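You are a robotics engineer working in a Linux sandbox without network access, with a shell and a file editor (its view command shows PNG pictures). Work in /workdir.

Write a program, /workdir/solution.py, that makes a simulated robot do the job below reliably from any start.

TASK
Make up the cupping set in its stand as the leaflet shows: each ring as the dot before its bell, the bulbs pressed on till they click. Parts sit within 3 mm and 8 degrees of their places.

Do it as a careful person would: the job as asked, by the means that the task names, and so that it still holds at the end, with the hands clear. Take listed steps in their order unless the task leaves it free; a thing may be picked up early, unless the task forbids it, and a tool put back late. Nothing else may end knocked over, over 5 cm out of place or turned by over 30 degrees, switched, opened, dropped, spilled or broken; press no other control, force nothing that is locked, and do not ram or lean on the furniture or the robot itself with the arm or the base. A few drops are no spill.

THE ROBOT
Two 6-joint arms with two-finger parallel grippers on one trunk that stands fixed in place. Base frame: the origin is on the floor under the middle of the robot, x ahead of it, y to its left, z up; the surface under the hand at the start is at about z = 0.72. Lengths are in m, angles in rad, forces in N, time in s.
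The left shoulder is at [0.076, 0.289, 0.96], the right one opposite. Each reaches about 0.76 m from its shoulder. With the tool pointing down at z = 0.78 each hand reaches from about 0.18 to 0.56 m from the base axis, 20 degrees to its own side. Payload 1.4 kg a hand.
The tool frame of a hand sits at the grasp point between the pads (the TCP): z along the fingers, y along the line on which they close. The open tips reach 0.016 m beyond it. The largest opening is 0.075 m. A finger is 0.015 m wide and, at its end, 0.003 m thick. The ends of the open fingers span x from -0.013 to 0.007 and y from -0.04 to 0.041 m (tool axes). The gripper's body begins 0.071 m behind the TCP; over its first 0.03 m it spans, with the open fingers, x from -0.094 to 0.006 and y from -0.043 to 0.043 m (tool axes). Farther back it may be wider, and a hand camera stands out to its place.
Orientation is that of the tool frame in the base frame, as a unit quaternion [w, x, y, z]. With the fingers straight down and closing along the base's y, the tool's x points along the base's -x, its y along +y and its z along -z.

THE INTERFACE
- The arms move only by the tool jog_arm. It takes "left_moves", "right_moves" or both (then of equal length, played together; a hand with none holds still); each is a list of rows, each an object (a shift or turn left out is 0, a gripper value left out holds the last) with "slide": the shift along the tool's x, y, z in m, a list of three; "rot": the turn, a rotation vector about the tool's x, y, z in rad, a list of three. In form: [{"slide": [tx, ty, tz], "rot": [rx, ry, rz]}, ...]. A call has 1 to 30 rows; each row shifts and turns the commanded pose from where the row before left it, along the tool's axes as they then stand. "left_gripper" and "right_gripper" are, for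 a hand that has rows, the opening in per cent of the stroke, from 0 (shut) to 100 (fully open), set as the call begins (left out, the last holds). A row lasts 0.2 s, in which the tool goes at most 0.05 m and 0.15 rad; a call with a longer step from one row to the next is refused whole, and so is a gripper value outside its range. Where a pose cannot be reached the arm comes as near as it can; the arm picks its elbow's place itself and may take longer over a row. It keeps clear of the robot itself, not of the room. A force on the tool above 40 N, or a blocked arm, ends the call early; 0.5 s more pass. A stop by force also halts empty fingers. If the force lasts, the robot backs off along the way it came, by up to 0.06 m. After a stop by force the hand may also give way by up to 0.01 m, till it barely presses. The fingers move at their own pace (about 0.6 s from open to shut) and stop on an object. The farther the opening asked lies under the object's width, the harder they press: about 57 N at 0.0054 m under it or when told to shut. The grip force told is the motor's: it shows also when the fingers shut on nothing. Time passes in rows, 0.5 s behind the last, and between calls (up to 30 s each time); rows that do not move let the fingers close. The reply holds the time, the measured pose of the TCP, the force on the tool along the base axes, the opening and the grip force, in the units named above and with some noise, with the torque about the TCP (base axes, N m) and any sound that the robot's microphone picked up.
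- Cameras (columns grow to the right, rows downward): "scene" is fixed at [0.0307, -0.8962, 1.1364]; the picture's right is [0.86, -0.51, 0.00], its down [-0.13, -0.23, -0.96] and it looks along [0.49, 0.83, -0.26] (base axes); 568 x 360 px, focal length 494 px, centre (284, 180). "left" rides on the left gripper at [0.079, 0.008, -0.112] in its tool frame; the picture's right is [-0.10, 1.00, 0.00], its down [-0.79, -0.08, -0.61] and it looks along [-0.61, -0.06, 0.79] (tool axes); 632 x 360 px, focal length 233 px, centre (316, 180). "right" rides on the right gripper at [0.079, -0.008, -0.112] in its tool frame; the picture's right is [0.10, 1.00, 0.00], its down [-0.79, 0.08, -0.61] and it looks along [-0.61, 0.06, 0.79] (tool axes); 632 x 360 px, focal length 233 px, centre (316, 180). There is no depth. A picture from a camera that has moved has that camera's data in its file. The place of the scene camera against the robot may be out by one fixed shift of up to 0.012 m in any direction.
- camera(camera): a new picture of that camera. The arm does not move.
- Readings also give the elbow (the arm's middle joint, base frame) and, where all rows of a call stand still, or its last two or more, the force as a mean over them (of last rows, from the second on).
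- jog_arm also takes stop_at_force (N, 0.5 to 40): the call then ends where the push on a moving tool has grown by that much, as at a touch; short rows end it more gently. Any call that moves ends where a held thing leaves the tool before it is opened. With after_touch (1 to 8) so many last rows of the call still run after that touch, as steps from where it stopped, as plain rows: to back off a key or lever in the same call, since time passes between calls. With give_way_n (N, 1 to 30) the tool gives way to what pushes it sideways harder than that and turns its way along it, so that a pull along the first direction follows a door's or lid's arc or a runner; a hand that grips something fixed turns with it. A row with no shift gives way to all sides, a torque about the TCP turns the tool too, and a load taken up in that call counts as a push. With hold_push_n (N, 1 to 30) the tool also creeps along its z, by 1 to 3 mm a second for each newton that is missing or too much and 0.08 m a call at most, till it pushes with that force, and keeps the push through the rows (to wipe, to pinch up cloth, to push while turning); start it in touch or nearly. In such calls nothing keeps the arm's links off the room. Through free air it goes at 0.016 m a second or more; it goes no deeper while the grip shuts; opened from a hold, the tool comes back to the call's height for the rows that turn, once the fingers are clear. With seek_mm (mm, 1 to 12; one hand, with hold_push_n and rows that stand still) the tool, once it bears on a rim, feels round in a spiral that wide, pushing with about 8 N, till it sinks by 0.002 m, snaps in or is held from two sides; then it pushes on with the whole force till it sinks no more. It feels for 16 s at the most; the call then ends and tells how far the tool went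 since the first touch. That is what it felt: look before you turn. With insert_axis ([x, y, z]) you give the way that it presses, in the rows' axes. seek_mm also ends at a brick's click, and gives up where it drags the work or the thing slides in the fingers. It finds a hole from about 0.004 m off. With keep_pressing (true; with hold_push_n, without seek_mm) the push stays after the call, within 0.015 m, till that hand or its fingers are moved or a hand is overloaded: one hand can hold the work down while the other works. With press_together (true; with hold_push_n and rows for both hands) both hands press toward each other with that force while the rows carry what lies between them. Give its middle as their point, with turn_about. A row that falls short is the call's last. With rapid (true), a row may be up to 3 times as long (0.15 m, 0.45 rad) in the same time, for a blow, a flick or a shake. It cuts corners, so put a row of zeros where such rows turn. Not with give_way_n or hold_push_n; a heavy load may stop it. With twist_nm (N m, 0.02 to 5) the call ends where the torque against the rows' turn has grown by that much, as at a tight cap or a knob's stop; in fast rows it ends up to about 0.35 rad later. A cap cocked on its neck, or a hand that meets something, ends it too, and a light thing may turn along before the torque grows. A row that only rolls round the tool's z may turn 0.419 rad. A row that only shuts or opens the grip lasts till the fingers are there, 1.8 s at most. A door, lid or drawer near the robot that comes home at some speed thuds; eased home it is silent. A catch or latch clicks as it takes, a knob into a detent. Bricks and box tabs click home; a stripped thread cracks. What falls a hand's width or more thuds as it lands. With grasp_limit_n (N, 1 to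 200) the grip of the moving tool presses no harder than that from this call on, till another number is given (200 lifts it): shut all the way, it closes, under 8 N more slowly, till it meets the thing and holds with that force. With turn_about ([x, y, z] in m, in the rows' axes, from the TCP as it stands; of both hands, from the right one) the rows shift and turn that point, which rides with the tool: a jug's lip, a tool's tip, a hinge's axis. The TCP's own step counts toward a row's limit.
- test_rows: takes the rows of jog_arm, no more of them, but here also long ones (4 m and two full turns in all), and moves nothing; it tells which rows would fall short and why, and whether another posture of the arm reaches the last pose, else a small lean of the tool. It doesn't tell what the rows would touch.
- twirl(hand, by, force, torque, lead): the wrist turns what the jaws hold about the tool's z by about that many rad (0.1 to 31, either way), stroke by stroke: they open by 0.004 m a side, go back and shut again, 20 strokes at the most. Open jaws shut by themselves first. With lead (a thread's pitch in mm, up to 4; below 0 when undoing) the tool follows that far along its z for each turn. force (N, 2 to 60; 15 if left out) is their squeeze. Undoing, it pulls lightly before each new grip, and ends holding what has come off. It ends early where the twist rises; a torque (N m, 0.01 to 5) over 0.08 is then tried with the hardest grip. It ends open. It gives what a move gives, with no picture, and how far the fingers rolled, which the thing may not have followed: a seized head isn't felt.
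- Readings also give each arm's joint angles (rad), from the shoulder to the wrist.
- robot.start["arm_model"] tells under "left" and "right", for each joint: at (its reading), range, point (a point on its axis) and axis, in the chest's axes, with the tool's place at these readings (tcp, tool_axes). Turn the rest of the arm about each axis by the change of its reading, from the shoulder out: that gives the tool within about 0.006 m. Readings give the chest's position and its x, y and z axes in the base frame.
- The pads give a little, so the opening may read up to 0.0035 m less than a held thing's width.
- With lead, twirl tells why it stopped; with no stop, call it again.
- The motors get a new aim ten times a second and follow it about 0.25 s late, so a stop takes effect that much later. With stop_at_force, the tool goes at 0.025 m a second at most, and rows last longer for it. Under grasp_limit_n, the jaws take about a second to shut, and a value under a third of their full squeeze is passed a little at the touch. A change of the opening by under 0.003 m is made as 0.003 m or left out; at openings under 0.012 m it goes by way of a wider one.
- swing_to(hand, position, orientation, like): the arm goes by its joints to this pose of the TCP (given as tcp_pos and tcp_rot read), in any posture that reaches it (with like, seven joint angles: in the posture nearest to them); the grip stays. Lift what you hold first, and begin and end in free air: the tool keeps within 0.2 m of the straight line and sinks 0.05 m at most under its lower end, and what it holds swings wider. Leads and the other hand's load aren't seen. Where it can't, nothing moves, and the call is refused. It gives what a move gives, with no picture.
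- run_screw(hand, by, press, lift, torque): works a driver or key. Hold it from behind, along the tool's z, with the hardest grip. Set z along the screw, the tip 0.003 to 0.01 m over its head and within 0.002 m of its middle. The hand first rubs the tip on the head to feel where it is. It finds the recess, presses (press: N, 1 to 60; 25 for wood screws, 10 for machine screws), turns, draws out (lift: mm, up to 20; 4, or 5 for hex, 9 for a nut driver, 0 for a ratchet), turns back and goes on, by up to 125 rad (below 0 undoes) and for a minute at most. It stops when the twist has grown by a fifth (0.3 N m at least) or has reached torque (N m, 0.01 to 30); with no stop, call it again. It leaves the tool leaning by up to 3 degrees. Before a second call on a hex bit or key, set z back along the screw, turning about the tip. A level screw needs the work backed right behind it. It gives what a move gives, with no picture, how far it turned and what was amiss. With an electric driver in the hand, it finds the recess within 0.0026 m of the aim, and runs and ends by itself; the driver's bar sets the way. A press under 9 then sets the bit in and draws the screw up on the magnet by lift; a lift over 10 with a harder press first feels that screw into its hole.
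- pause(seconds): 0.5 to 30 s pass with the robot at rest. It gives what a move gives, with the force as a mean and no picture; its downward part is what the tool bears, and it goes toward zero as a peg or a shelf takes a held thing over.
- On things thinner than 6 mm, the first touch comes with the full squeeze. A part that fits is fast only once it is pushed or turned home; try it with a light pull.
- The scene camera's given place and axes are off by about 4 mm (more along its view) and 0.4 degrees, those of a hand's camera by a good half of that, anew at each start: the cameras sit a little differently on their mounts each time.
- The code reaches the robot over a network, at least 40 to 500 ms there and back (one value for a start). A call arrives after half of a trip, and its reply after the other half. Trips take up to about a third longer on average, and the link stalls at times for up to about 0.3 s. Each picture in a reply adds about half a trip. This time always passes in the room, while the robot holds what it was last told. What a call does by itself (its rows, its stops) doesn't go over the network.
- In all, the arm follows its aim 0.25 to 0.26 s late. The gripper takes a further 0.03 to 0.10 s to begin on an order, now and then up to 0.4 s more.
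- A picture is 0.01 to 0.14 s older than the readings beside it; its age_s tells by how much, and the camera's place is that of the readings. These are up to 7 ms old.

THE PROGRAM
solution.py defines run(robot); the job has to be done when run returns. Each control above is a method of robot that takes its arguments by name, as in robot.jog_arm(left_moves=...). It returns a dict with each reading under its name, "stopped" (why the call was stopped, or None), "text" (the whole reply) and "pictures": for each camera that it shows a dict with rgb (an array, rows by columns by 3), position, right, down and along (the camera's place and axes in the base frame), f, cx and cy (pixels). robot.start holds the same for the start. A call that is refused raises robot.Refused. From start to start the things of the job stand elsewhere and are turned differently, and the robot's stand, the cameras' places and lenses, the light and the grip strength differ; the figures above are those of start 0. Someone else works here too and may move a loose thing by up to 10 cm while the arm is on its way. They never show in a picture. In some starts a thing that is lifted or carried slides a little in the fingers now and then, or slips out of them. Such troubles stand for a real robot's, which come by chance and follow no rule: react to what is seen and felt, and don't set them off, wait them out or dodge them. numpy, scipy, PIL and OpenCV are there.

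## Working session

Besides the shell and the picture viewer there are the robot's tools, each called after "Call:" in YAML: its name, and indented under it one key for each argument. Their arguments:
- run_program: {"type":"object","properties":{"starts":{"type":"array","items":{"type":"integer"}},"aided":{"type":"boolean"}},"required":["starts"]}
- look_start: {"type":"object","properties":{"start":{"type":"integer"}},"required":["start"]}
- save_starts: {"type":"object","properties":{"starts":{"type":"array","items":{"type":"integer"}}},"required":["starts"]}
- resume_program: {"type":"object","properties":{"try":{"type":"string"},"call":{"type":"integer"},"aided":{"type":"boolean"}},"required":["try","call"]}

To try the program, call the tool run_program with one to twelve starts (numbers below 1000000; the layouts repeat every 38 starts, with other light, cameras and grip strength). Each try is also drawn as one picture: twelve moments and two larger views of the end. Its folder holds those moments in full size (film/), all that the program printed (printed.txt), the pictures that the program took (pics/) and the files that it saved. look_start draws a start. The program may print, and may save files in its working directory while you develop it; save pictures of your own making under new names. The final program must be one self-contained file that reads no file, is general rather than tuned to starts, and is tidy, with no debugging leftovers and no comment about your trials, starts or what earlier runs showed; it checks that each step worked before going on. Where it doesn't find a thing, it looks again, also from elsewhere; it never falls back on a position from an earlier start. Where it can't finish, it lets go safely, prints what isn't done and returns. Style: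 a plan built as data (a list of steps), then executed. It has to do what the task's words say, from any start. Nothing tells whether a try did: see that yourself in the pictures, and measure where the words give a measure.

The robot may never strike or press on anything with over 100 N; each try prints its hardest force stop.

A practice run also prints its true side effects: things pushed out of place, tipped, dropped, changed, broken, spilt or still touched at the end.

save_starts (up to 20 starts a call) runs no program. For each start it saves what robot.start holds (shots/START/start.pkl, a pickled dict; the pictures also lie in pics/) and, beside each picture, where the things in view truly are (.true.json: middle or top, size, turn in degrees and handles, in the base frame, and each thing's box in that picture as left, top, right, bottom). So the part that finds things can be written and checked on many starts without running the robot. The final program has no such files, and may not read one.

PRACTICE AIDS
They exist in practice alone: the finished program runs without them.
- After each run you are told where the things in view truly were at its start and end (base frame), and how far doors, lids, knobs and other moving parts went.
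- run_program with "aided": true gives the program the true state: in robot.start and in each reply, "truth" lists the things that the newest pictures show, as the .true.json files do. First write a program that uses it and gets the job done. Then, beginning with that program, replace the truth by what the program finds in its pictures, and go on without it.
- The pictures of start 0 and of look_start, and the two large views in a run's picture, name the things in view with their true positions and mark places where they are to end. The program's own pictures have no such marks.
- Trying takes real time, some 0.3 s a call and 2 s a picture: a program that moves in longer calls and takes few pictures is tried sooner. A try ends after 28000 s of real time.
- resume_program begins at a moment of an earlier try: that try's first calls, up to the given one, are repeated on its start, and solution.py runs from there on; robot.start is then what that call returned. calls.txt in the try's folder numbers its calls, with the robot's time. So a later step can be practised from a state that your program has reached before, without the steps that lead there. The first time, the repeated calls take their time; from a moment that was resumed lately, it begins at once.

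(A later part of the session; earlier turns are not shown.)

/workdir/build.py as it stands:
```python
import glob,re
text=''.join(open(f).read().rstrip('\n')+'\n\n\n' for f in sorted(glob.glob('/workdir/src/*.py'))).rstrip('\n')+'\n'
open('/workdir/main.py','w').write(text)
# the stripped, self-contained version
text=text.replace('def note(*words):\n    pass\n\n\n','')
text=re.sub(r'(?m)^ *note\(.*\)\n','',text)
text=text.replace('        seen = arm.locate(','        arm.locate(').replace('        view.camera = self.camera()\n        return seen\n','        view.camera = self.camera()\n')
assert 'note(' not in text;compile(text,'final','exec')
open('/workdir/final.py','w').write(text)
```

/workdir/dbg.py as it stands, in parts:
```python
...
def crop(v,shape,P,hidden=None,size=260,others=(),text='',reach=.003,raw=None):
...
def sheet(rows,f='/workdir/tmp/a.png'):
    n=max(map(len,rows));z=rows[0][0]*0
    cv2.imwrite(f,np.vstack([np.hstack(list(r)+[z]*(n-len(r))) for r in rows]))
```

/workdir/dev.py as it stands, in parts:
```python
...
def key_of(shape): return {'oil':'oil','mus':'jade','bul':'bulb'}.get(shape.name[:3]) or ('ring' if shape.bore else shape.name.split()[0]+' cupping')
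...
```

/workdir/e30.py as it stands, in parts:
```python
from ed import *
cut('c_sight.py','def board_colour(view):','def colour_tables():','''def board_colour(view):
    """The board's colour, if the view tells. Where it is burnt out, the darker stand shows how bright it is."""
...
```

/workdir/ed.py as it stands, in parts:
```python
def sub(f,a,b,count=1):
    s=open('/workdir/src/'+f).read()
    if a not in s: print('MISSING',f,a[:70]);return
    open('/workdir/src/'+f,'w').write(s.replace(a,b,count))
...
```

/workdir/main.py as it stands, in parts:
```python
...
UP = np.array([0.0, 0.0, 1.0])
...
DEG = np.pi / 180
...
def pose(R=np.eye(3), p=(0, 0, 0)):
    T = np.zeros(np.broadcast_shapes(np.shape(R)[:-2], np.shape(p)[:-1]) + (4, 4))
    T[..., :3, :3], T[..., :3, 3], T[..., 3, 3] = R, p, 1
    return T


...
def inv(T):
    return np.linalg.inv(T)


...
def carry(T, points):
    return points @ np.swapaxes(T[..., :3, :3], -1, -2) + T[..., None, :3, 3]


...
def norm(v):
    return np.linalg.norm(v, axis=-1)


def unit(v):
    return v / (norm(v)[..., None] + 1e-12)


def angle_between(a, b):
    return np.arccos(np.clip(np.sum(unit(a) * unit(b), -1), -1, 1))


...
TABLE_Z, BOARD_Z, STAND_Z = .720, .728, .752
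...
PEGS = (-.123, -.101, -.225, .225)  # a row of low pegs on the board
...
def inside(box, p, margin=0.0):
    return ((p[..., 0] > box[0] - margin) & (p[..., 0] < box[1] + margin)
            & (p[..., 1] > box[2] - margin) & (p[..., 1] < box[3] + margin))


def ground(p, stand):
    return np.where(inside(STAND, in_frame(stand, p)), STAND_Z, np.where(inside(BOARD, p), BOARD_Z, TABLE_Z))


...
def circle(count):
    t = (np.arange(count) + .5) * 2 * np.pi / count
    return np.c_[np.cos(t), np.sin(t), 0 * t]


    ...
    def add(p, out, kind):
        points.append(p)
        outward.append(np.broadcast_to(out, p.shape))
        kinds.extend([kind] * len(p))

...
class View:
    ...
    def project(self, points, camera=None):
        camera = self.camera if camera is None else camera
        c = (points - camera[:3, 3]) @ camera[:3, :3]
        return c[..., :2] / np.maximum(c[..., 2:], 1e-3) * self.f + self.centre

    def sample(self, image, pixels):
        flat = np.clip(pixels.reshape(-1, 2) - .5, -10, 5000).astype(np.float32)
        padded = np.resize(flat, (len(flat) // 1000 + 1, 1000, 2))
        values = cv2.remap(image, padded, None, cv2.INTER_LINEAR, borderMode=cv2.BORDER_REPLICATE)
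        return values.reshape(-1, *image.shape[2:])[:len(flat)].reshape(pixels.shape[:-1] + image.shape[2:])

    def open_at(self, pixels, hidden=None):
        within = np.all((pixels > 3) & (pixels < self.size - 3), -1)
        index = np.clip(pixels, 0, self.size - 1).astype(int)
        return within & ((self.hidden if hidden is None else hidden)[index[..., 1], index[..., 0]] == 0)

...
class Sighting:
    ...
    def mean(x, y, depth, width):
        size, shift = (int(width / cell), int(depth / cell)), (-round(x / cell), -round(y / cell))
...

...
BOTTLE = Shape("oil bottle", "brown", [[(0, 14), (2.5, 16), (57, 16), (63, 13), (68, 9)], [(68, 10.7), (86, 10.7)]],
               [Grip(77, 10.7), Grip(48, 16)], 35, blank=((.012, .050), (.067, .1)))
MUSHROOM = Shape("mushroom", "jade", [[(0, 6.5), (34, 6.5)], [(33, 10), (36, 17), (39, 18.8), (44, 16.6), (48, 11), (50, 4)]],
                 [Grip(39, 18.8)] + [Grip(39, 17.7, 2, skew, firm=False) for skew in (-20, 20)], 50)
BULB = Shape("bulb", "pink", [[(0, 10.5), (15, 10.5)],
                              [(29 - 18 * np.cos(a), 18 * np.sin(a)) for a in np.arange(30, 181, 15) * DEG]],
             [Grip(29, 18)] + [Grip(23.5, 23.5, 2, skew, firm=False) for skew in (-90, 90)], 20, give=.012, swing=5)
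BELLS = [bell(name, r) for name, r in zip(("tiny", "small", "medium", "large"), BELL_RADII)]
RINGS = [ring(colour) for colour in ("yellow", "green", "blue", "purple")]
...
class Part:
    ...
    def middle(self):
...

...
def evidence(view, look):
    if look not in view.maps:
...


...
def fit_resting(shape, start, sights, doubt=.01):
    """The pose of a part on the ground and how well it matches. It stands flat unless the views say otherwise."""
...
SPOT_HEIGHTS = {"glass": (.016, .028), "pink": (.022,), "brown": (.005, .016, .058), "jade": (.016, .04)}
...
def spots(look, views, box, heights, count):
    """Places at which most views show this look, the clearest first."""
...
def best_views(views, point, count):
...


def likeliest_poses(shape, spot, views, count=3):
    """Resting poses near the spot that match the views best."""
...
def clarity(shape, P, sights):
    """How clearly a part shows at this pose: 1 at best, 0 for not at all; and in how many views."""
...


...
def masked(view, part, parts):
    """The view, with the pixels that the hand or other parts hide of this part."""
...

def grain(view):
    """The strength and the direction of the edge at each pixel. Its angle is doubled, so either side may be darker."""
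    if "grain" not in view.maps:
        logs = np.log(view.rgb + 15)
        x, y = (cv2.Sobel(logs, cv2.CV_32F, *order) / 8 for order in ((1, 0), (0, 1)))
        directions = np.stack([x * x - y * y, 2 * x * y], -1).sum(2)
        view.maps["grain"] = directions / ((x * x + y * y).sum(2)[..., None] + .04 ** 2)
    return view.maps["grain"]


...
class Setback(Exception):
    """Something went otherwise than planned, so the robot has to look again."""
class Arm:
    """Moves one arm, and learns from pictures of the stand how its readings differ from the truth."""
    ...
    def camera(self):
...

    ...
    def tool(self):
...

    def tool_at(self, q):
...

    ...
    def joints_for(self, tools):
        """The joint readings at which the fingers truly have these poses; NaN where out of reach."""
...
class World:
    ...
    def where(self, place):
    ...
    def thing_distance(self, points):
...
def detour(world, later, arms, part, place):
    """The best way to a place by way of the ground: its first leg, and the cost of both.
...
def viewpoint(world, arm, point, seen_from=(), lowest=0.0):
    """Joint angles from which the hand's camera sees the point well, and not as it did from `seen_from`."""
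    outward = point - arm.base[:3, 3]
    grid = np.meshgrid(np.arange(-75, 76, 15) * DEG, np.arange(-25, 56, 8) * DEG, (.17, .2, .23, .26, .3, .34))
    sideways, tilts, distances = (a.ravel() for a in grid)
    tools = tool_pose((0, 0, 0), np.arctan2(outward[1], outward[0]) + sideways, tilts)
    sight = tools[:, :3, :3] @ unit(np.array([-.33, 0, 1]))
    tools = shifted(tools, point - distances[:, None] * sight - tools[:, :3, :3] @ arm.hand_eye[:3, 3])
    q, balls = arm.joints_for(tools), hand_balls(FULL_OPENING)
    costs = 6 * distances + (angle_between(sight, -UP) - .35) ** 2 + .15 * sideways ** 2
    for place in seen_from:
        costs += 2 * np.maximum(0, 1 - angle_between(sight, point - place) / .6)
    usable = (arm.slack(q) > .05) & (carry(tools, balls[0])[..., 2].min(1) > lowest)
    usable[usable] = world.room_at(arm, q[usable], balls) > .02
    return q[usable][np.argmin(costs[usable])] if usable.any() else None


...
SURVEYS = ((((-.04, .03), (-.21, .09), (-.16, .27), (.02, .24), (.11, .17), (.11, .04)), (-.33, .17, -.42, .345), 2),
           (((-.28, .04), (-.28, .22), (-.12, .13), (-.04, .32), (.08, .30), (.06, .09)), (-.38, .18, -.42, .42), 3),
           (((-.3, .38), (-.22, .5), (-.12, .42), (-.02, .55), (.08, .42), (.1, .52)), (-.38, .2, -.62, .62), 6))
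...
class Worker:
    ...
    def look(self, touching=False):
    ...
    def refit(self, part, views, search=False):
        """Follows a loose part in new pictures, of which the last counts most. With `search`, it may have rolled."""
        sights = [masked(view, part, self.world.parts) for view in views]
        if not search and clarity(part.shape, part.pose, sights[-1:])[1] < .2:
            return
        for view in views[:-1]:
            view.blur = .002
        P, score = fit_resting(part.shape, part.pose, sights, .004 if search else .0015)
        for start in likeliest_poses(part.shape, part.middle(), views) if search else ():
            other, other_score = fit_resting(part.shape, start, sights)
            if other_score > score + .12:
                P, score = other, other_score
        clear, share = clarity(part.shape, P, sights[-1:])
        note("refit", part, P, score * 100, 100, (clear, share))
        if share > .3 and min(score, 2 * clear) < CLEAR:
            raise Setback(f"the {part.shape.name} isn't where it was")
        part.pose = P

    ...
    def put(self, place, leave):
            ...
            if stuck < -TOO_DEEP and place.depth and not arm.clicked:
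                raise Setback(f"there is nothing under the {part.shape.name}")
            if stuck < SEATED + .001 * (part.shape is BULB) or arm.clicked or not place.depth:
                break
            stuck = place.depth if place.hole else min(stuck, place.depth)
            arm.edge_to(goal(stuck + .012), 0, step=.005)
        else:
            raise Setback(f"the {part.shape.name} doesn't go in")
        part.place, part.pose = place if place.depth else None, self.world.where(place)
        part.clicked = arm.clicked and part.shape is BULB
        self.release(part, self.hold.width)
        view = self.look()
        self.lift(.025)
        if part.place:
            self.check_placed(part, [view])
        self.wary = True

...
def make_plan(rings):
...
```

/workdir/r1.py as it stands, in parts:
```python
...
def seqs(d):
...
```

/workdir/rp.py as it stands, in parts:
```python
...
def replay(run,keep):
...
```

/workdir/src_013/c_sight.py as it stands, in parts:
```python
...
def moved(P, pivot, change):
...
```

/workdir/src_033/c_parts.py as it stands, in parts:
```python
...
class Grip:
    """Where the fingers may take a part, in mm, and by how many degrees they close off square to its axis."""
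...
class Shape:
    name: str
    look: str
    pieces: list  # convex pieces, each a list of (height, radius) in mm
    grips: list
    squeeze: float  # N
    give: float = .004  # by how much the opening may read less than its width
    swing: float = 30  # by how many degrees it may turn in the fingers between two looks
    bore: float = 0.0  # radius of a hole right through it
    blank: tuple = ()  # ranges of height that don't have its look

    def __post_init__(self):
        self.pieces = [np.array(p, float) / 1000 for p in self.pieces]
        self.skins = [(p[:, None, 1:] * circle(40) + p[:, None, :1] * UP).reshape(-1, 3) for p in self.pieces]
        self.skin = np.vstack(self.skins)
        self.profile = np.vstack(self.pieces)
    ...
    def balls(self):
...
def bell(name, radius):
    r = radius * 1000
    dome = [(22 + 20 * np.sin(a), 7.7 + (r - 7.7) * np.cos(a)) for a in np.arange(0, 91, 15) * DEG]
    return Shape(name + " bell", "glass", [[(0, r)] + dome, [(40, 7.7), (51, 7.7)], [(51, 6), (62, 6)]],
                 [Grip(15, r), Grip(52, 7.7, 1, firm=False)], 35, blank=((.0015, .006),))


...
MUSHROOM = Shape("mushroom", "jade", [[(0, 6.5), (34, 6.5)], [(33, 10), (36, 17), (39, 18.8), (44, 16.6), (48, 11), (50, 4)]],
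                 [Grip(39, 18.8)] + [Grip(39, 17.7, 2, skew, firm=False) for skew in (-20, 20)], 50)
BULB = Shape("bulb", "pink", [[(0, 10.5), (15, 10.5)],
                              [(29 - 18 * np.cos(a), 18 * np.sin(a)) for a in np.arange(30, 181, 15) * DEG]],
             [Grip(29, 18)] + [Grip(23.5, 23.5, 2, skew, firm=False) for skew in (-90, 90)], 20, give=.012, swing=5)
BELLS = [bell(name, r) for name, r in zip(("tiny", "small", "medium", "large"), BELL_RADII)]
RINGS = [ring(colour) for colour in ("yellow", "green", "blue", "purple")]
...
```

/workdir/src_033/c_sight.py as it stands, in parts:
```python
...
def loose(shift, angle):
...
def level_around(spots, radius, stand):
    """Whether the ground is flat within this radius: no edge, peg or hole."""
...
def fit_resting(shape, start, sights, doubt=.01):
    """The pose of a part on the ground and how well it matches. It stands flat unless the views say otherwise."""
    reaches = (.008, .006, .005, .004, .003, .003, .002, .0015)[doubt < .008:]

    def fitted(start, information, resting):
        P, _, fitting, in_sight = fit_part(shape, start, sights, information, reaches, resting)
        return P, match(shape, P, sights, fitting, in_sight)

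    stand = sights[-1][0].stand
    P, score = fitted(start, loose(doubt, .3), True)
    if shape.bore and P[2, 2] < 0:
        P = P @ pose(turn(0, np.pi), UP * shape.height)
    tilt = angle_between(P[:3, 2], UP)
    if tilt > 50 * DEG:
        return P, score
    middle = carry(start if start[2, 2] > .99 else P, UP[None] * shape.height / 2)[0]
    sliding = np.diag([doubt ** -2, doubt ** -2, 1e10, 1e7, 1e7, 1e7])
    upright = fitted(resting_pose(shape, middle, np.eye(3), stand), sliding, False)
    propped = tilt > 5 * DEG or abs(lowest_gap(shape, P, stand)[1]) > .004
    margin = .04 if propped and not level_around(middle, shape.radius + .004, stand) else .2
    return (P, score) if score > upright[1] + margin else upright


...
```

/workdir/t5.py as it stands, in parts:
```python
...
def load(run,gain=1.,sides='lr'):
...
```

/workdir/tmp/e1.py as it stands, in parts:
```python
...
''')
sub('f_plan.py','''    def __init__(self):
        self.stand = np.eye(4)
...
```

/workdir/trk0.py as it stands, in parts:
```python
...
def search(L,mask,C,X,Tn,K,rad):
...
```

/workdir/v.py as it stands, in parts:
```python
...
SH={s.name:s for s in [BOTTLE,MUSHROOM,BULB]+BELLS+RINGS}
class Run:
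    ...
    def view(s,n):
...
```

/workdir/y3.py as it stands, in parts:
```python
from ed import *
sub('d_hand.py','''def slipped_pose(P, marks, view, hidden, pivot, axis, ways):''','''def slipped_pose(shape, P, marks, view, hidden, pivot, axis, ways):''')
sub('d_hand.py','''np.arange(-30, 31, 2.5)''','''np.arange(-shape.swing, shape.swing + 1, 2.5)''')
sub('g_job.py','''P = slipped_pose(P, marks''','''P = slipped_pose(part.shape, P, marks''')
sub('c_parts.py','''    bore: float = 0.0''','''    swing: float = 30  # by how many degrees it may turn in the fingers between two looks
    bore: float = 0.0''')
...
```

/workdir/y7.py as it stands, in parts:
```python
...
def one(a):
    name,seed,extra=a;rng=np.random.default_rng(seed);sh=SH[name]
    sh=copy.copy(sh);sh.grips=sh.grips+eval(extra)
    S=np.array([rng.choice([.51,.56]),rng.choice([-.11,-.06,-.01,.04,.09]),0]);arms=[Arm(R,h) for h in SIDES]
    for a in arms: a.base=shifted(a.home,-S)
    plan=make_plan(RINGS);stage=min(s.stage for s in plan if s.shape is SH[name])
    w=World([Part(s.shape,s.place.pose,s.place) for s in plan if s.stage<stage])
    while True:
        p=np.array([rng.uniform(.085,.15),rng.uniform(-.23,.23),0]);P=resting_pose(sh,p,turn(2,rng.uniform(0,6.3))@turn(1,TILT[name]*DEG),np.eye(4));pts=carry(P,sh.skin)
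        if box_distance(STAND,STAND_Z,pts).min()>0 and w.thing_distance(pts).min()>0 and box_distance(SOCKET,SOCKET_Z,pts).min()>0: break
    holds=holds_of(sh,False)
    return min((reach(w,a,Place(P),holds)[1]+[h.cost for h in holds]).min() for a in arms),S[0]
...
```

View /workdir/tmp/a.png

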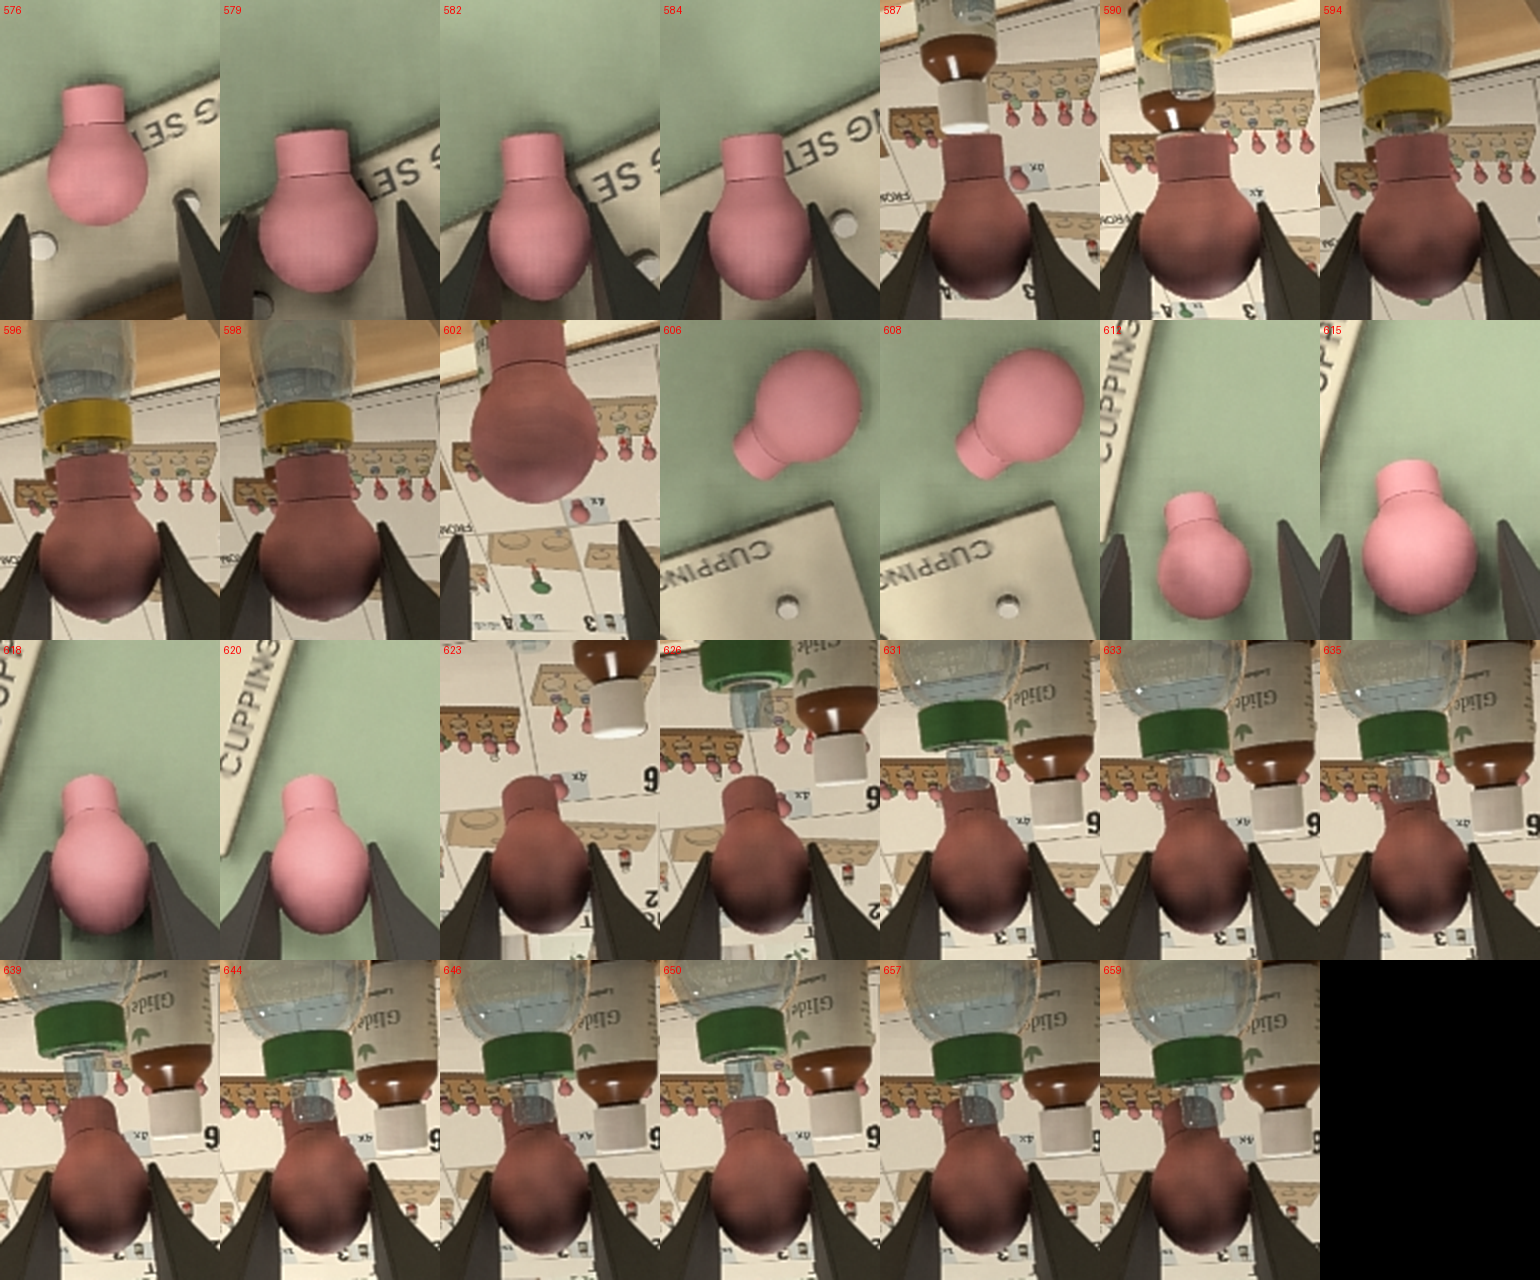

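```bash
cd /workdir; cat > y8.py <<'E'
from rp import *
from main import *
W,V=replay('033_start125',lambda c:c<=30 or 380<c<=668)
D={v.call:v for v in V}
for v in V: v.maps={k:m for k,m in v.maps.items() if k=='glass'}
pickle.dump({c:v for c,v in D.items() if c>600 or c<30},open('tmp/v125.pkl','wb'))
vs=[D[c] for c in (606,608,612,615)]
sp=spots('pink',vs,(-.33,.17,-.42,.345),(.022,),3);print(sp)
spot=min(sp,key=lambda s:norm(s-D[618].tool[:3,3]))
for views in (vs[:1],vs[:3],vs,vs+best_views([D[c] for c in D if c<30],spot,3)):
    sights=[(v,v.hidden) for v in views]
    for st in likeliest_poses(BULB,spot,views):
        P,s=fit_resting(BULB,st,sights);ih=inv(D[618].tool)@P
        print(len(views),Part(BULB,P).middle()*1000,'t%.0f'%(angle_between(P[:3,2],UP)/DEG),'%.2f'%s,'in hand',ih[:3,3]*1000,ih[:3,2]*57.3)
for c in range(618,664):
    if c in D:
        T=D[c].tool;Q=T@ih;print(c,'tool',T[:3,3]*1000,'up in tool',T[2,:3]*57.3,'foot',Q[:3,3]*1000,Q[:3,2]*57.3,'stand',D[c].stand[:2,3]*1000,'cam',D[c].camera[:3,3]*1000)
E
python y8.py
```

```text
[array([-0.2,  0.2,  0.7]), array([ 0.1, -0.3,  0.7]), array([ 0.1, -0.3,  0.7])]
1 [-191.4  247.5  737.1] t72 0.80 in hand [16.6 -1.7 31.3] [-30.8   5.9 -47.9]
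1 [-191.7  247.1  739.3] t105 0.69 in hand [26.8  1.4 20. ] [-51.9  -0.6 -24.2]
1 [-195.7  251.5  743.5] t0 0.42 in hand [-11.1   3.1  21.4] [ 36.5   0.6 -44.2]
3 [-191.3  247.5  736.8] t73 0.87 in hand [16.5 -1.7 31.4] [-31.3   5.7 -47.6]
3 [-191.4  247.1  738.4] t97 0.76 in hand [24.8  0.3 23.3] [-48.5   1.4 -30.5]
3 [-192.1  247.   739.1] t104 0.76 in hand [26.4  3.9 20.4] [-51.3  -5.6 -25. ]
4 [-191.3  247.5  736.8] t72 0.88 in hand [16.4 -1.8 31.4] [-30.9   5.8 -47.9]
4 [-191.4  247.2  738.5] t99 0.75 in hand [25.2  0.4 22.8] [-49.1   1.1 -29.5]
4 [-192.2  247.1  739.5] t107 0.71 in hand [27.1  4.5 18.7] [-52.6  -7.  -21.6]
7 [-191.4  247.5  736.8] t73 0.81 in hand [16.4 -1.6 31.4] [-31.    5.7 -47.8]
7 [-191.5  247.1  738.7] t98 0.68 in hand [25.3  0.4 22.7] [-49.1   1.4 -29.5]
7 [-192.4  247.   739.6] t107 0.69 in hand [27.1  4.5 18.6] [-52.6  -6.7 -21.8]
618 tool [-194.4  257.5  743.5] up in tool [ 36.5   0.6 -44.2] foot [-186.7  225.3  746.5] [-13.7  53.1 -16.7] stand [-0.6  0.5] cam [-205.6  263.7  877.6]
620 tool [-195.6  254.6  777.4] up in tool [ 36.5   0.6 -44.2] foot [-187.5  222.5  780.4] [-14.4  52.9 -16.7] stand [-0.6  0.5] cam [-206.9  260.8  911.5]
623 tool [-29.5  46.1 872.2] up in tool [-51.9  -0.2 -24.2] foot [-23.7  49.8 839.7] [ 1.7 -6.7 56.9] stand [-0.6  0.5] cam [-159.6   71.3  848.2]
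626 tool [-29.5  47.  851.1] up in tool [-52.5   0.3 -23. ] foot [-22.8  50.9 818.8] [ 0.3 -7.1 56.9] stand [-0.6  0.5] cam [-158.8   73.2  824.1]
631 tool [-30.6  48.6 834.9] up in tool [-52.    0.8 -24.2] foot [-24.5  52.8 802.5] [ 1.4 -7.7 56.8] stand [-0.6  0.5] cam [-160.2   76.1  810.8]
633 tool [-30.4  48.2 832.4] up in tool [-52.1   0.7 -23.9] foot [-24.1  52.4 800.1] [ 1.1 -7.6 56.8] stand [-0.6  0.5] cam [-159.8   75.8  807.7]
635 tool [-30.2  48.  831.6] up in tool [-52.    0.8 -24. ] foot [-24.   52.2 799.2] [ 1.2 -7.7 56.8] stand [-0.6  0.5] cam [-159.7   75.6  807.1]
639 tool [-29.5  48.4 839. ] up in tool [-52.1   0.7 -23.9] foot [-23.3  52.6 806.6] [ 1.1 -7.6 56.8] stand [-0.6  0.5] cam [-159.2   75.2  814.2]
644 tool [-29.4  48.  830.9] up in tool [-52.4   0.9 -23.3] foot [-22.8  52.2 798.6] [ 0.4 -7.7 56.8] stand [-0.6  0.5] cam [-158.6   75.5  804.6]
646 tool [-30.3  48.  831.1] up in tool [-52.6   0.7 -22.7] foot [-23.3  52.  798.8] [-0.2 -7.4 56.8] stand [-0.6  0.5] cam [-159.    76.1  803.4]
650 tool [-31.9  49.  838.1] up in tool [-52.1   1.4 -23.8] foot [-25.6  53.5 805.8] [ 1.  -8.3 56.7] stand [-0.6  0.5] cam [-161.3   76.9  813.3]
657 tool [-29.3  45.4 830.3] up in tool [-52.5   0.7 -23. ] foot [-22.5  49.5 798.1] [ 0.2 -7.5 56.8] stand [1.8 1.2] cam [-158.4   72.2  803.3]
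659 tool [-29.3  45.4 829.2] up in tool [-52.4   0.8 -23.1] foot [-22.6  49.6 796.9] [ 0.3 -7.5 56.8] stand [1.8 1.2] cam [-158.5   72.3  802.5]
663 tool [-29.5  43.2 863.9] up in tool [-52.3   0.8 -23.3] foot [-22.9  47.5 831.6] [ 0.6 -7.6 56.8] stand [1.8 1.2] cam [-158.9   69.7  837.8]
```

```bash
cd /workdir; ls -d runs/*/pics | cut -d/ -f2 | cut -c1-3 | uniq -c; cat > y9.py <<'E'
# margins between right and wrong hypotheses in the refit sequences
from r1 import *
def test(d):
    R,S=seqs(d);res=[]
    for name,ms,P0 in S:
        w=R.V[ms[0]];parts=[Part(SH[n],P,pl) for n,P,pl in w['parts'] if P is not None];sh=SH[name]
        part=min((p for p in parts if p.shape is sh),key=lambda p:norm(p.pose[:3,3]-P0[:3,3]));views=[];row=[]
        Ps=[P for n,kind,nm,P,x in R.notes if kind=='refit' and n in ms]
        for k,m in enumerate(ms):
            for v in views: v.blur=.002
            views.append(R.view(m));sights=[masked(v,part,parts) for v in views]
            T=[t for t in R.V[m]['truth'] if dev.key_of(sh) in t['name'] and 'centre' in t]
            if T: t=min(T,key=lambda t:norm(t['centre']-R.S-part.middle()))
            P,s=fit_resting(sh,part.pose,sights,.004)
            alts=[fit_resting(sh,st,sights) for st in likeliest_poses(sh,part.middle(),views)]
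            alts=[(sc,Q) for Q,sc in alts if angle_between(Q[:3,2],P[:3,2])>.25 or norm(Part(sh,Q).middle()-Part(sh,P).middle())>.006]
            if alts:
                sc,Q=max(alts,key=lambda a:a[0]);row.append((round(sc-s,2),round(angle_between(P[:3,2],UP)/DEG),round(angle_between(Q[:3,2],UP)/DEG)))
            else: row.append((-1,0,0))
            part.pose=Ps[min(k,len(Ps)-1)]
        res.append((d,ms[0],name,t['tilt'],row))
    return res
if __name__=='__main__':
    from multiprocessing import Pool
    res=sum(Pool(2).map(test,[d.split('/')[-1] for a in sys.argv[1:] for d in sorted(glob.glob('runs/'+a))]),[])
    print(len(res))
    for r in res:
        if max(x[0] for x in r[4])>-.04: print(*r[:4],[tuple(float(y) for y in x) for x in r[4]])
    print(collections.Counter(r[3] for r in res if r[2]=='bulb'))
E
time python y9.py '032_*'
```

```text
      1 002
     12 031
     12 032
     12 033
207
032_start101 479 bulb 74 [(0.04, 70.0, 96.0), (-0.04, 73.0, 100.0), (-0.03, 73.0, 101.0)]
032_start103 336 green ring 0 [(0.06, 0.0, 32.0)]
032_start103 412 blue ring 0 [(-1.0, 0.0, 0.0), (-0.02, 0.0, 85.0), (-0.16, 0.0, 86.0)]
032_start103 449 bulb 75 [(-0.01, 76.0, 91.0), (0.02, 76.0, 94.0), (-0.03, 76.0, 99.0)]
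032_start103 484 bulb 74 [(-0.03, 74.0, 96.0), (-0.15, 74.0, 95.0), (-0.09, 75.0, 94.0), (-0.09, 74.0, 89.0)]
032_start103 522 bulb 74 [(-0.42, 75.0, 0.0), (-1.0, 0.0, 0.0), (-0.03, 75.0, 90.0)]
032_start112 247 yellow ring 25 [(0.03, 22.0, 30.0), (-0.06, 20.0, 31.0), (-0.01, 23.0, 34.0)]
032_start112 498 bulb 74 [(-0.03, 76.0, 97.0), (-1.0, 0.0, 0.0), (-1.0, 0.0, 0.0)]
032_start113 217 large bell 0 [(-0.01, 0.0, 0.0), (-0.15, 0.0, 103.0), (-0.18, 0.0, 104.0)]
032_start113 364 purple ring 25 [(-0.02, 25.0, 34.0), (-0.09, 27.0, 32.0), (-0.14, 25.0, 22.0)]
032_start113 400 green ring 22 [(-0.03, 23.0, 82.0), (-1.0, 0.0, 0.0), (-1.0, 0.0, 0.0)]
032_start114 311 yellow ring 32 [(-0.02, 29.0, 27.0), (-0.24, 32.0, 0.0), (-0.23, 34.0, 0.0)]
032_start114 474 bulb 75 [(0.01, 77.0, 93.0), (-0.31, 76.0, 76.0), (-0.14, 75.0, 100.0)]
032_start115 284 yellow ring 0 [(0.0, 0.0, 0.0)]
032_start115 635 bulb 113 [(0.04, 111.0, 77.0), (-0.13, 111.0, 78.0)]
032_start116 552 bulb 74 [(0.02, 71.0, 95.0), (-0.04, 72.0, 101.0), (-0.04, 72.0, 102.0)]
032_start117 389 medium bell 0 [(-0.05, 0.0, 99.0), (0.0, 0.0, 99.0), (-0.18, 0.0, 97.0), (-0.15, 0.0, 95.0)]
032_start117 683 bulb 74 [(-0.02, 76.0, 99.0), (-0.12, 75.0, 99.0), (-0.08, 74.0, 101.0)]
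032_start117 716 bulb 74 [(0.03, 76.0, 91.0), (-1.0, 0.0, 0.0), (-0.08, 76.0, 99.0)]
032_start44 92 mushroom 0 [(0.02, 0.0, 100.0)]
032_start44 454 bulb 75 [(-0.12, 74.0, 110.0), (-0.1, 74.0, 95.0), (-0.03, 73.0, 98.0)]
032_start44 521 bulb 74 [(-0.02, 74.0, 98.0), (-0.14, 75.0, 95.0)]
032_start44 526 bulb 74 [(-0.02, 74.0, 103.0), (-0.29, 76.0, 72.0), (-0.28, 77.0, 73.0)]
032_start44 556 bulb 76 [(0.0, 74.0, 93.0), (-0.19, 80.0, 75.0)]
032_start73 560 bulb 74 [(0.0, 75.0, 90.0), (-0.29, 74.0, 74.0), (-0.31, 74.0, 75.0)]
032_start80 67 tiny bell 94 [(-0.02, 96.0, 82.0), (-0.08, 98.0, 73.0), (-0.04, 97.0, 74.0)]
032_start80 334 tiny bell 104 [(-0.01, 107.0, 71.0), (-0.01, 108.0, 89.0), (-0.12, 107.0, 84.0)]
032_start80 364 tiny bell 104 [(-0.02, 106.0, 79.0), (-0.14, 102.0, 70.0), (-0.22, 102.0, 72.0)]
032_start80 784 bulb 74 [(-0.02, 68.0, 88.0), (-0.25, 76.0, 80.0), (-0.21, 81.0, 77.0)]
032_start80 813 bulb 76 [(0.01, 77.0, 92.0), (-0.09, 74.0, 105.0)]
032_start80 817 bulb 76 [(0.0, 77.0, 92.0), (-0.09, 77.0, 101.0), (-0.09, 74.0, 106.0)]
032_start92 169 large bell 0 [(-0.03, 0.0, 0.0), (-0.24, 0.0, 92.0), (-0.35, 0.0, 94.0)]
032_start92 347 tiny bell 104 [(0.01, 106.0, 72.0)]
032_start92 618 bulb 75 [(-0.09, 73.0, 104.0), (-0.05, 75.0, 96.0), (-0.02, 75.0, 101.0)]
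032_start92 686 bulb 75 [(-0.02, 74.0, 94.0), (-0.06, 74.0, 100.0), (-0.08, 74.0, 99.0)]
032_start92 748 bulb 113 [(-0.12, 115.0, 78.0), (-0.03, 116.0, 79.0), (-0.07, 114.0, 80.0)]
Counter({74: 23, 75: 20, 0: 10, 113: 5, 76: 5, 36: 1})
real	0m57.602s
user	1m43.521s
sys	0m0.624s
```

```bash
cd /workdir && cat > y10.py <<'E'
import re,glob,numpy as np,collections
from main import *
num=lambda s:np.array(s.split(),float)
D=collections.defaultdict(collections.Counter);seen=set()
for f in sorted(glob.glob('runs/0*/out.txt')):
    for l in open(f):
        m=re.search(r'(stock|refit) (.*) at \[(.*?)\] t(\d+) err \[(.*?)\] true t(\d+)',l)
        if not m: continue
        p=num(m.group(3))-num(m.group(5));t=int(m.group(6));name=m.group(2)
        if t<45 or np.linalg.norm(num(m.group(5)))>8: continue
        key=(name,tuple(np.round(p/3)),t)
        if key in seen: continue
        seen.add(key);q=p/1000+(0,0,.72)
        flat=np.ptp(ground(q+.028*circle(12),np.eye(4)))==0 and not inside(PEGS,q,.025)
        D[name,bool(flat)][t]+=1
for k in sorted(D): print(k,sorted(D[k].items()))
E
python y10.py
```

```text
('bulb', False) [(57, 2), (65, 1), (69, 1), (70, 1), (71, 2), (74, 18), (75, 25), (76, 1), (113, 1)]
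('bulb', True) [(74, 34), (75, 47), (76, 8), (113, 11)]
('mushroom', False) [(73, 1), (84, 1)]
('mushroom', True) [(73, 3)]
('tiny bell', True) [(94, 2), (100, 1), (103, 9), (104, 29)]
```

```bash
cd /workdir && cat > y11.py <<'E'
from ed import *
sub('c_sight.py','''    """The pose of a part on the ground and how well it matches. It stands flat unless the views say otherwise."""''','''    """The pose of a part on the ground and how well it matches. It rests as usual unless the views say otherwise."""''')
sub('c_sight.py','''    if tilt > 50 * DEG:
        return P, score
''','''    if tilt > 50 * DEG:
        change, tilting = min(np.array(shape.rests) * DEG - tilt, key=abs), np.r_[0, 0, 0, unit(np.cross(UP, P[:3, 2]))]
        if not level_around(carry(P, shape.balls()[0]), .004, stand).all():
            return P, score - .2 * abs(change)
        start = moved(P, Part(shape, P).middle(), change * tilting)
        lying = fitted(start, loose(doubt, .3) + 1e6 * np.outer(tilting, tilting), True)
        return max(lying, (P, score - .2), key=lambda fit: fit[1])
''')
sub('c_parts.py','''    swing: float = 30''','''    rests: tuple = (90,)  # the tilts at which it can lie on level ground, in degrees
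    swing: float = 30''')
sub('c_parts.py','''35, blank=((.0015, .006),))''','''35, rests=tuple(range(90, 125)), blank=((.0015, .006),))''')
sub('c_parts.py','''for skew in (-20, 20)], 50)''','''for skew in (-20, 20)], 50, rests=(73,))''')
sub('c_parts.py','''for skew in (-90, 90)], 20, give=.012, swing=5)''','''for skew in (-90, 90)], 20,
             give=.012, rests=(75, 113), swing=5)''')
E
PYTHONPATH=. python y11.py && python build.py && python y9.py '032_*' && python r1.py $(cd runs; ls -d 032_*) | cut -c1-170
```

```text
207
032_start103 265 small bell 0 [(-0.03, 0.0, 96.0), (-0.04, 0.0, 97.0), (-0.04, 0.0, 95.0)]
032_start103 336 green ring 0 [(0.06, 0.0, 32.0)]
032_start112 247 yellow ring 25 [(0.03, 22.0, 30.0), (-0.06, 20.0, 31.0), (-0.01, 23.0, 34.0)]
032_start113 217 large bell 0 [(-0.01, 0.0, 0.0), (-0.15, 0.0, 103.0), (-0.18, 0.0, 104.0)]
032_start113 364 purple ring 25 [(-0.02, 25.0, 34.0), (-0.09, 27.0, 32.0), (-0.14, 25.0, 22.0)]
032_start114 311 yellow ring 32 [(-0.02, 29.0, 27.0), (-0.24, 32.0, 0.0), (-0.23, 34.0, 0.0)]
032_start115 284 yellow ring 0 [(0.0, 0.0, 0.0)]
032_start117 389 medium bell 0 [(-0.04, 0.0, 99.0), (0.0, 0.0, 99.0), (-0.17, 0.0, 95.0), (-0.15, 0.0, 95.0)]
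032_start44 92 mushroom 0 [(-0.01, 0.0, 73.0)]
032_start44 560 bulb 76 [(-0.4, 75.0, 0.0), (-0.04, 75.0, 113.0), (-0.03, 75.0, 113.0)]
032_start80 334 tiny bell 104 [(-0.03, 107.0, 90.0), (-0.05, 108.0, 90.0), (-0.09, 107.0, 90.0)]
032_start80 364 tiny bell 104 [(0.04, 106.0, 90.0), (-0.14, 102.0, 90.0), (-0.15, 102.0, 90.0)]
032_start92 169 large bell 0 [(-0.03, 0.0, 0.0), (-0.24, 0.0, 90.0), (-0.32, 0.0, 90.0)]
032_start92 347 tiny bell 104 [(0.04, 106.0, 90.0)]
Counter({74: 23, 75: 20, 0: 10, 113: 5, 76: 5, 36: 1})
032_start115 [284] the yellow ring isn't where it was
bell 63 first [-0.1 -0.1  0.1  0.2] [1.  0.5 0.2 0.8] last [-0.3 -0.   0.   0.2] [0.9 0.6 0.2 0.9]
bottle 12 first [ 0.4  0.4 -0.   0. ] [0.6 0.8 0.  0. ] last [ 0.4  0.5 -0.   0. ] [0.5 0.5 0.  0. ]
bulb 64 first [ 0.1 -0.   0.5 -0.5] [0.6 0.6 0.3 4.6] last [-0.2 -0.   0.5 -0. ] [0.6 0.8 0.2 3.3]
mushroom 15 first [-0.3 -0.4 -0.   0. ] [0.4 0.6 0.  0. ] last [-0.5 -0.2 -0.   0. ] [0.6 0.8 0.  0. ]
ring 52 first [-0.1  0.1 -0.1 -0.6] [0.6 0.6 0.5 1.9] last [-0.3  0.1 -0.  -0.2] [0.6 0.6 0.4 1.3]
('032_start103', 560, 'bulb') [-0.1 -0.8  0.5  0. ] [-0.3 -3.6  0.6 -0. ]
('032_start115', 438, 'ring') [ 0.1  0.3 -2.  -8. ] [ 0.1  0.3 -2.  -8. ]
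('032_start117', 397, 'bell') [-5.1  0.1 -0.   0. ] [-5.   0.6  0.   0. ]
('032_start80', 790, 'bulb') [ 0.2  1.2  1.  -5.8] [-0.4  0.8  1.1  6.4]
('032_start92', 210, 'bell') [-3.9 -0.2 -0.   0. ] [-4.   0.1  0.   0. ]
('032_start92', 882, 'bulb') [ -3.2   0.1  -1.5 -36. ] [ -1.9  -0.7  -0.4 -25.3]
```

```bash
cd /workdir; cat > y12.py <<'E'
from v import *
import re
def neck(view,P):
    towards=unit((view.camera[:3,3]-P[:3,3])*(1,1,0))
    points=P[:3,3]+BULB.profile[0,1]*towards+.006*UP+.003*circle(8)@np.array([UP,np.cross(UP,towards),towards])
    px=view.project(points)
    return view.sample(evidence(view,'pink'),px).mean(),view.open_at(px).mean()
out=[]
for d in sorted(glob.glob('runs/032_*')):
    R=Run(d[5:])
    for l in open(d+'/out.txt'):
        m=re.search(r'^(\d+) .* bears \[(.*?)\]',l)
        if m:
            n=int(m.group(1));w=R.V[n]
            if w['held']=='bulb':
                P=w['C']@inv(w['hand_eye'])@w['in_hand']
                if P[2,3]>.78: out.append((*np.round(neck(R.view(n),P),2),d[5:],n,-float(m.group(2).split()[2])))
for o in sorted(out)[:12]: print(*o)
print(len(out))
D=pickle.load(open('tmp/v125.pkl','rb'))
vs=[D[606]];spot=np.array([-.191,.2475,.72])
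for views in (vs,[D[606],D[608]],best_views([D[c] for c in D if c<30],spot,5)):
    sights=[(v,v.hidden) for v in views]
    print([(round(angle_between(P[:3,2],UP)/DEG),round(float(s),2)) for st in likeliest_poses(BULB,spot,views) for P,s in [fit_resting(BULB,st,sights)]])
for c in (633,635,644,646,657,659): print(c,neck(D[c],pose(p=carry(D[c].tool,np.array([[.0268,.0014,.020]]))[0])))
E
python y12.py
```

```text
-0.57 1.0 032_start92 642 3.2
0.6 1.0 032_start73 542 10.5
0.66 1.0 032_start73 553 3.4
0.77 1.0 032_start73 506 3.6
0.87 1.0 032_start92 903 -1.1
0.9 1.0 032_start113 581 8.3
0.93 1.0 032_start44 588 1.8
0.95 1.0 032_start113 591 8.3
0.97 1.0 032_start112 525 2.9
0.98 1.0 032_start112 454 1.8
0.99 1.0 032_start113 604 8.2
1.0 1.0 032_start101 505 0.9
66
[(75, 0.83), (113, 0.66), (113, 0.66)]
[(75, 0.87), (113, 0.74), (113, 0.74)]
[(113, 0.56), (113, 0.53), (75, 0.63)]
633 (np.float32(-0.09375203), np.float64(1.0))
635 (np.float32(-0.2344189), np.float64(1.0))
644 (np.float32(-0.15301335), np.float64(1.0))
646 (np.float32(-0.39643312), np.float64(1.0))
657 (np.float32(-0.44983262), np.float64(1.0))
659 (np.float32(-0.7155632), np.float64(1.0))
```

```bash
cd /workdir && cat > y13.py <<'E'
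from ed import *
sub('g_job.py','''if other_score > score + .12:''','''if other_score > score + .08 / len(views):''')
sub('f_plan.py','''    for place in seen_from:
''','''    between = point - sight[:, None] * np.arange(.06, .15, .015)[:, None]
    costs += 100 * np.maximum(0, .012 - world.thing_distance(between).min(1))
    for place in seen_from:
''')
sub('d_hand.py','''def grain(view):''','''def neck_shows(view, P):
    """Whether nothing stands before the neck of a bulb at this pose."""
    front = unit((view.camera[:3, 3] - P[:3, 3]) * (1, 1, 0))
    patch = (.003 * circle(8) + (0, .006, BULB.profile[0, 1])) @ np.array([np.cross(UP, front), UP, front])
    return view.sample(evidence(view, BULB.look), view.project(P[:3, 3] + patch)).mean() > 0


def grain(view):''')
sub('g_job.py','''        part.place, part.pose = place if place.depth else None, self.world.where(place)
''','''        if part.shape is BULB and place.depth and not (arm.clicked or neck_shows(self.look(touching=True), part.pose)):
            raise Setback("the bulb has gone down behind its bell")
        part.place, part.pose = place if place.depth else None, self.world.where(place)
''')
E
PYTHONPATH=. python y13.py && python build.py; cat > y14.py <<'E'
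from main import *
import pickle,sys
np.set_printoptions(precision=1,suppress=True,linewidth=170)
MUSHROOM.grips+=eval(sys.argv[1])
SH={s.name:s for s in [BOTTLE,MUSHROOM,BULB]+BELLS+RINGS}
arms=[]
for d in pickle.load(open('tmp/arms128.pkl','rb')): a=Arm.__new__(Arm);a.__dict__=d;arms.append(a)
l=lambda t,X:'%.0f/%.0f'%(np.arccos(-X[2,2])/DEG,t.arm.joints_for(X)[2]/DEG)
def show(t): return (t.part.shape.name,t.arm.side,'grip %.0f skew %.0f'%(t.hold.grip[2]*1000,np.arcsin(t.hold.tool[2,1])/DEG),l(t,t.take),l(t,t.leave),t.place.pose[:2,3]*1000,round(t.cost,1))
plan=make_plan(RINGS)
for st in pickle.load(open('tmp/states128.pkl','rb')):
    w=World([Part(SH[n],P) for n,P in st]);w.parts[0].place=plan[0].place;m=w.parts[1]
    f,c=detour(w,w,arms,m,plan[1].place);print('detour',f and show(f),c)
    for a in arms:
        q=viewpoint(w,a,m.middle());print(a.side,q is not None and (a.tool_at(q)@a.hand_eye)[:3,3]*1000)
E
python y14.py '[Grip(25,25.6,2,s,False) for s in (-73,73)]'; python y14.py '[Grip(24,6.5,2,0,False)]'
```

```text
detour ('mushroom', 'left', 'grip 39 skew -20', '40/-45', '34/-34', array([-216.6,  -44.1]), np.float64(12.0)) 14.509791349134154
left [-17.2 255.4 883.7]
right [-50.  -94.  905.4]
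detour None inf
left [-12.9 252.4 882.5]
right [-88.3 -44.7 904.1]
detour ('mushroom', 'left', 'grip 24 skew 0', '37/-40', '23/-19', array([-200.8,   -5. ]), np.float64(7.0)) 9.913685241286297
left [-17.2 255.4 883.7]
right [-50.  -94.  905.4]
detour None inf
left [-12.9 252.4 882.5]
right [-88.3 -44.7 904.1]
```

```bash
cd /workdir && sed -i 's/^    for a in arms:$/    f,c=detour(w.but(w.parts[0]),w,arms,m,plan[1].place);print(" without bottle",f and show(f),c)\n    for a in []:/' y14.py && python y14.py '[Grip(25,25.6,2,s,False) for s in (-73,73)]'; python y14.py '[Grip(24,6.5,2,0,False)]'; sed 's/if s.stage<stage\]/if s.stage<0]/' y7.py > y7b.py; python y7b.py mushroom 'mushroom:[Grip(25,25.6,2,s,False) for s in (-73,73)]' 'mushroom:[Grip(24,6.5,2,0,False)]' 'mushroom:[Grip(25,25.6,2,s,False) for s in (-73,73)]+[Grip(24,6.5,2,0,False)]' tiny small large bulb
```

```text
detour ('mushroom', 'left', 'grip 39 skew -20', '40/-45', '34/-34', array([-216.6,  -44.1]), np.float64(12.0)) 14.509791349134154
 without bottle ('mushroom', 'left', 'grip 25 skew -73', '47/-50', '18/9', array([-223.4,    4.1]), np.float64(6.8)) 8.773030704979064
detour None inf
 without bottle None inf
detour ('mushroom', 'left', 'grip 24 skew 0', '37/-40', '23/-19', array([-200.8,   -5. ]), np.float64(7.0)) 9.913685241286297
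 without bottle ('mushroom', 'left', 'grip 24 skew 0', '37/-40', '23/-19', array([-200.8,   -5. ]), np.float64(7.0)) 9.913685241286297
detour None inf
 without bottle None inf
mushroom x=0.51: n 39 <5 39, <8 39, finite 39; x=0.56: n 61 <5 38, <8 45, finite 46; 11s
mushroom:[Grip(25,25.6,2,s,False) for s in (-73,73)] x=0.51: n 39 <5 39, <8 39, finite 39; x=0.56: n 61 <5 45, <8 49, finite 49; 16s
mushroom:[Grip(24,6.5,2,0,False)] x=0.51: n 39 <5 39, <8 39, finite 39; x=0.56: n 61 <5 43, <8 46, finite 48; 13s
mushroom:[Grip(25,25.6,2,s,False) for s in (-73,73)]+[Grip(24,6.5,2,0,False)] x=0.51: n 39 <5 39, <8 39, finite 39; x=0.56: n 61 <5 45, <8 50, finite 50; 19s
tiny x=0.51: n 39 <5 34, <8 34, finite 34; x=0.56: n 61 <5 33, <8 35, finite 36; 6s
small x=0.51: n 39 <5 32, <8 33, finite 33; x=0.56: n 61 <5 39, <8 41, finite 42; 5s
large x=0.51: n 39 <5 32, <8 33, finite 34; x=0.56: n 61 <5 44, <8 45, finite 45; 5s
bulb x=0.51: n 39 <5 39, <8 39, finite 39; x=0.56: n 61 <5 41, <8 44, finite 45; 5s
```

```bash
cd /workdir && cat > y15.py <<'E'
from ed import *
sub('c_parts.py','''                 [Grip(39, 18.8)] + [Grip(39, 17.7, 2, skew, firm=False) for skew in (-20, 20)], 50, rests=(73,))''','''                 [Grip(39, 18.8), Grip(24, 6.5, 2, firm=False)] + [Grip(39, 17.7, 2, skew, firm=False) for skew in (-20, 20)],
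                 50, rests=(73,))''')
E
PYTHONPATH=. python y15.py && python build.py; cat > y16.py <<'E'
from v import *
D=pickle.load(open('tmp/v125.pkl','rb'));views=[D[c] for c in D if c<30]
print([s*1000 for s in spots('glass',views,SURVEYS[0][1],SPOT_HEIGHTS['glass'],10)])
P0=pose(p=(.010,.240,BOARD_Z));near=best_views(views,P0[:3,3]+.01*UP,5);sights=[(v,v.hidden) for v in near]
for sh in BELLS[:2]:
    P,s=fit_resting(sh,P0,sights);print(sh.name,P[:3,3]*1000,s,[np.round(clarity(sh,P,[x]),2).tolist() for x in sights])
sheet([[crop(v,BELLS[0],P0,size=300,text=str(v.call),raw=v.rgb.astype(np.uint8)) for v in near]])
E
python y16.py; grep -n "def sheet" -A6 dbg.py
```

```text
[array([ -26., -212.,  728.]), array([110.,  36., 728.]), array([118., -32., 728.]), array([ -38., -184.,  728.]), array([ 10., 240., 728.]), array([146., -44., 728.]), array([-122.,  344.,  720.]), array([-90., 344., 720.]), array([-38., 344., 720.]), array([ -58., -208.,  728.])]
tiny bell [  9.9 240.8 728. ] 0.6849642173027009 [[0.5, 0.7], [0.42, 1.0], [0.61, 1.0], [0.48, 1.0], [0.51, 0.73]]
small bell [  9.3 240.3 728. ] 0.2864311682551617 [[0.35, 0.69], [0.39, 1.0], [0.4, 1.0], [0.33, 1.0], [0.35, 0.73]]
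19:def sheet(rows,f='/workdir/tmp/a.png'):
20-    n=max(map(len,rows));z=rows[0][0]*0
21-    cv2.imwrite(f,np.vstack([np.hstack(list(r)+[z]*(n-len(r))) for r in rows]))
```

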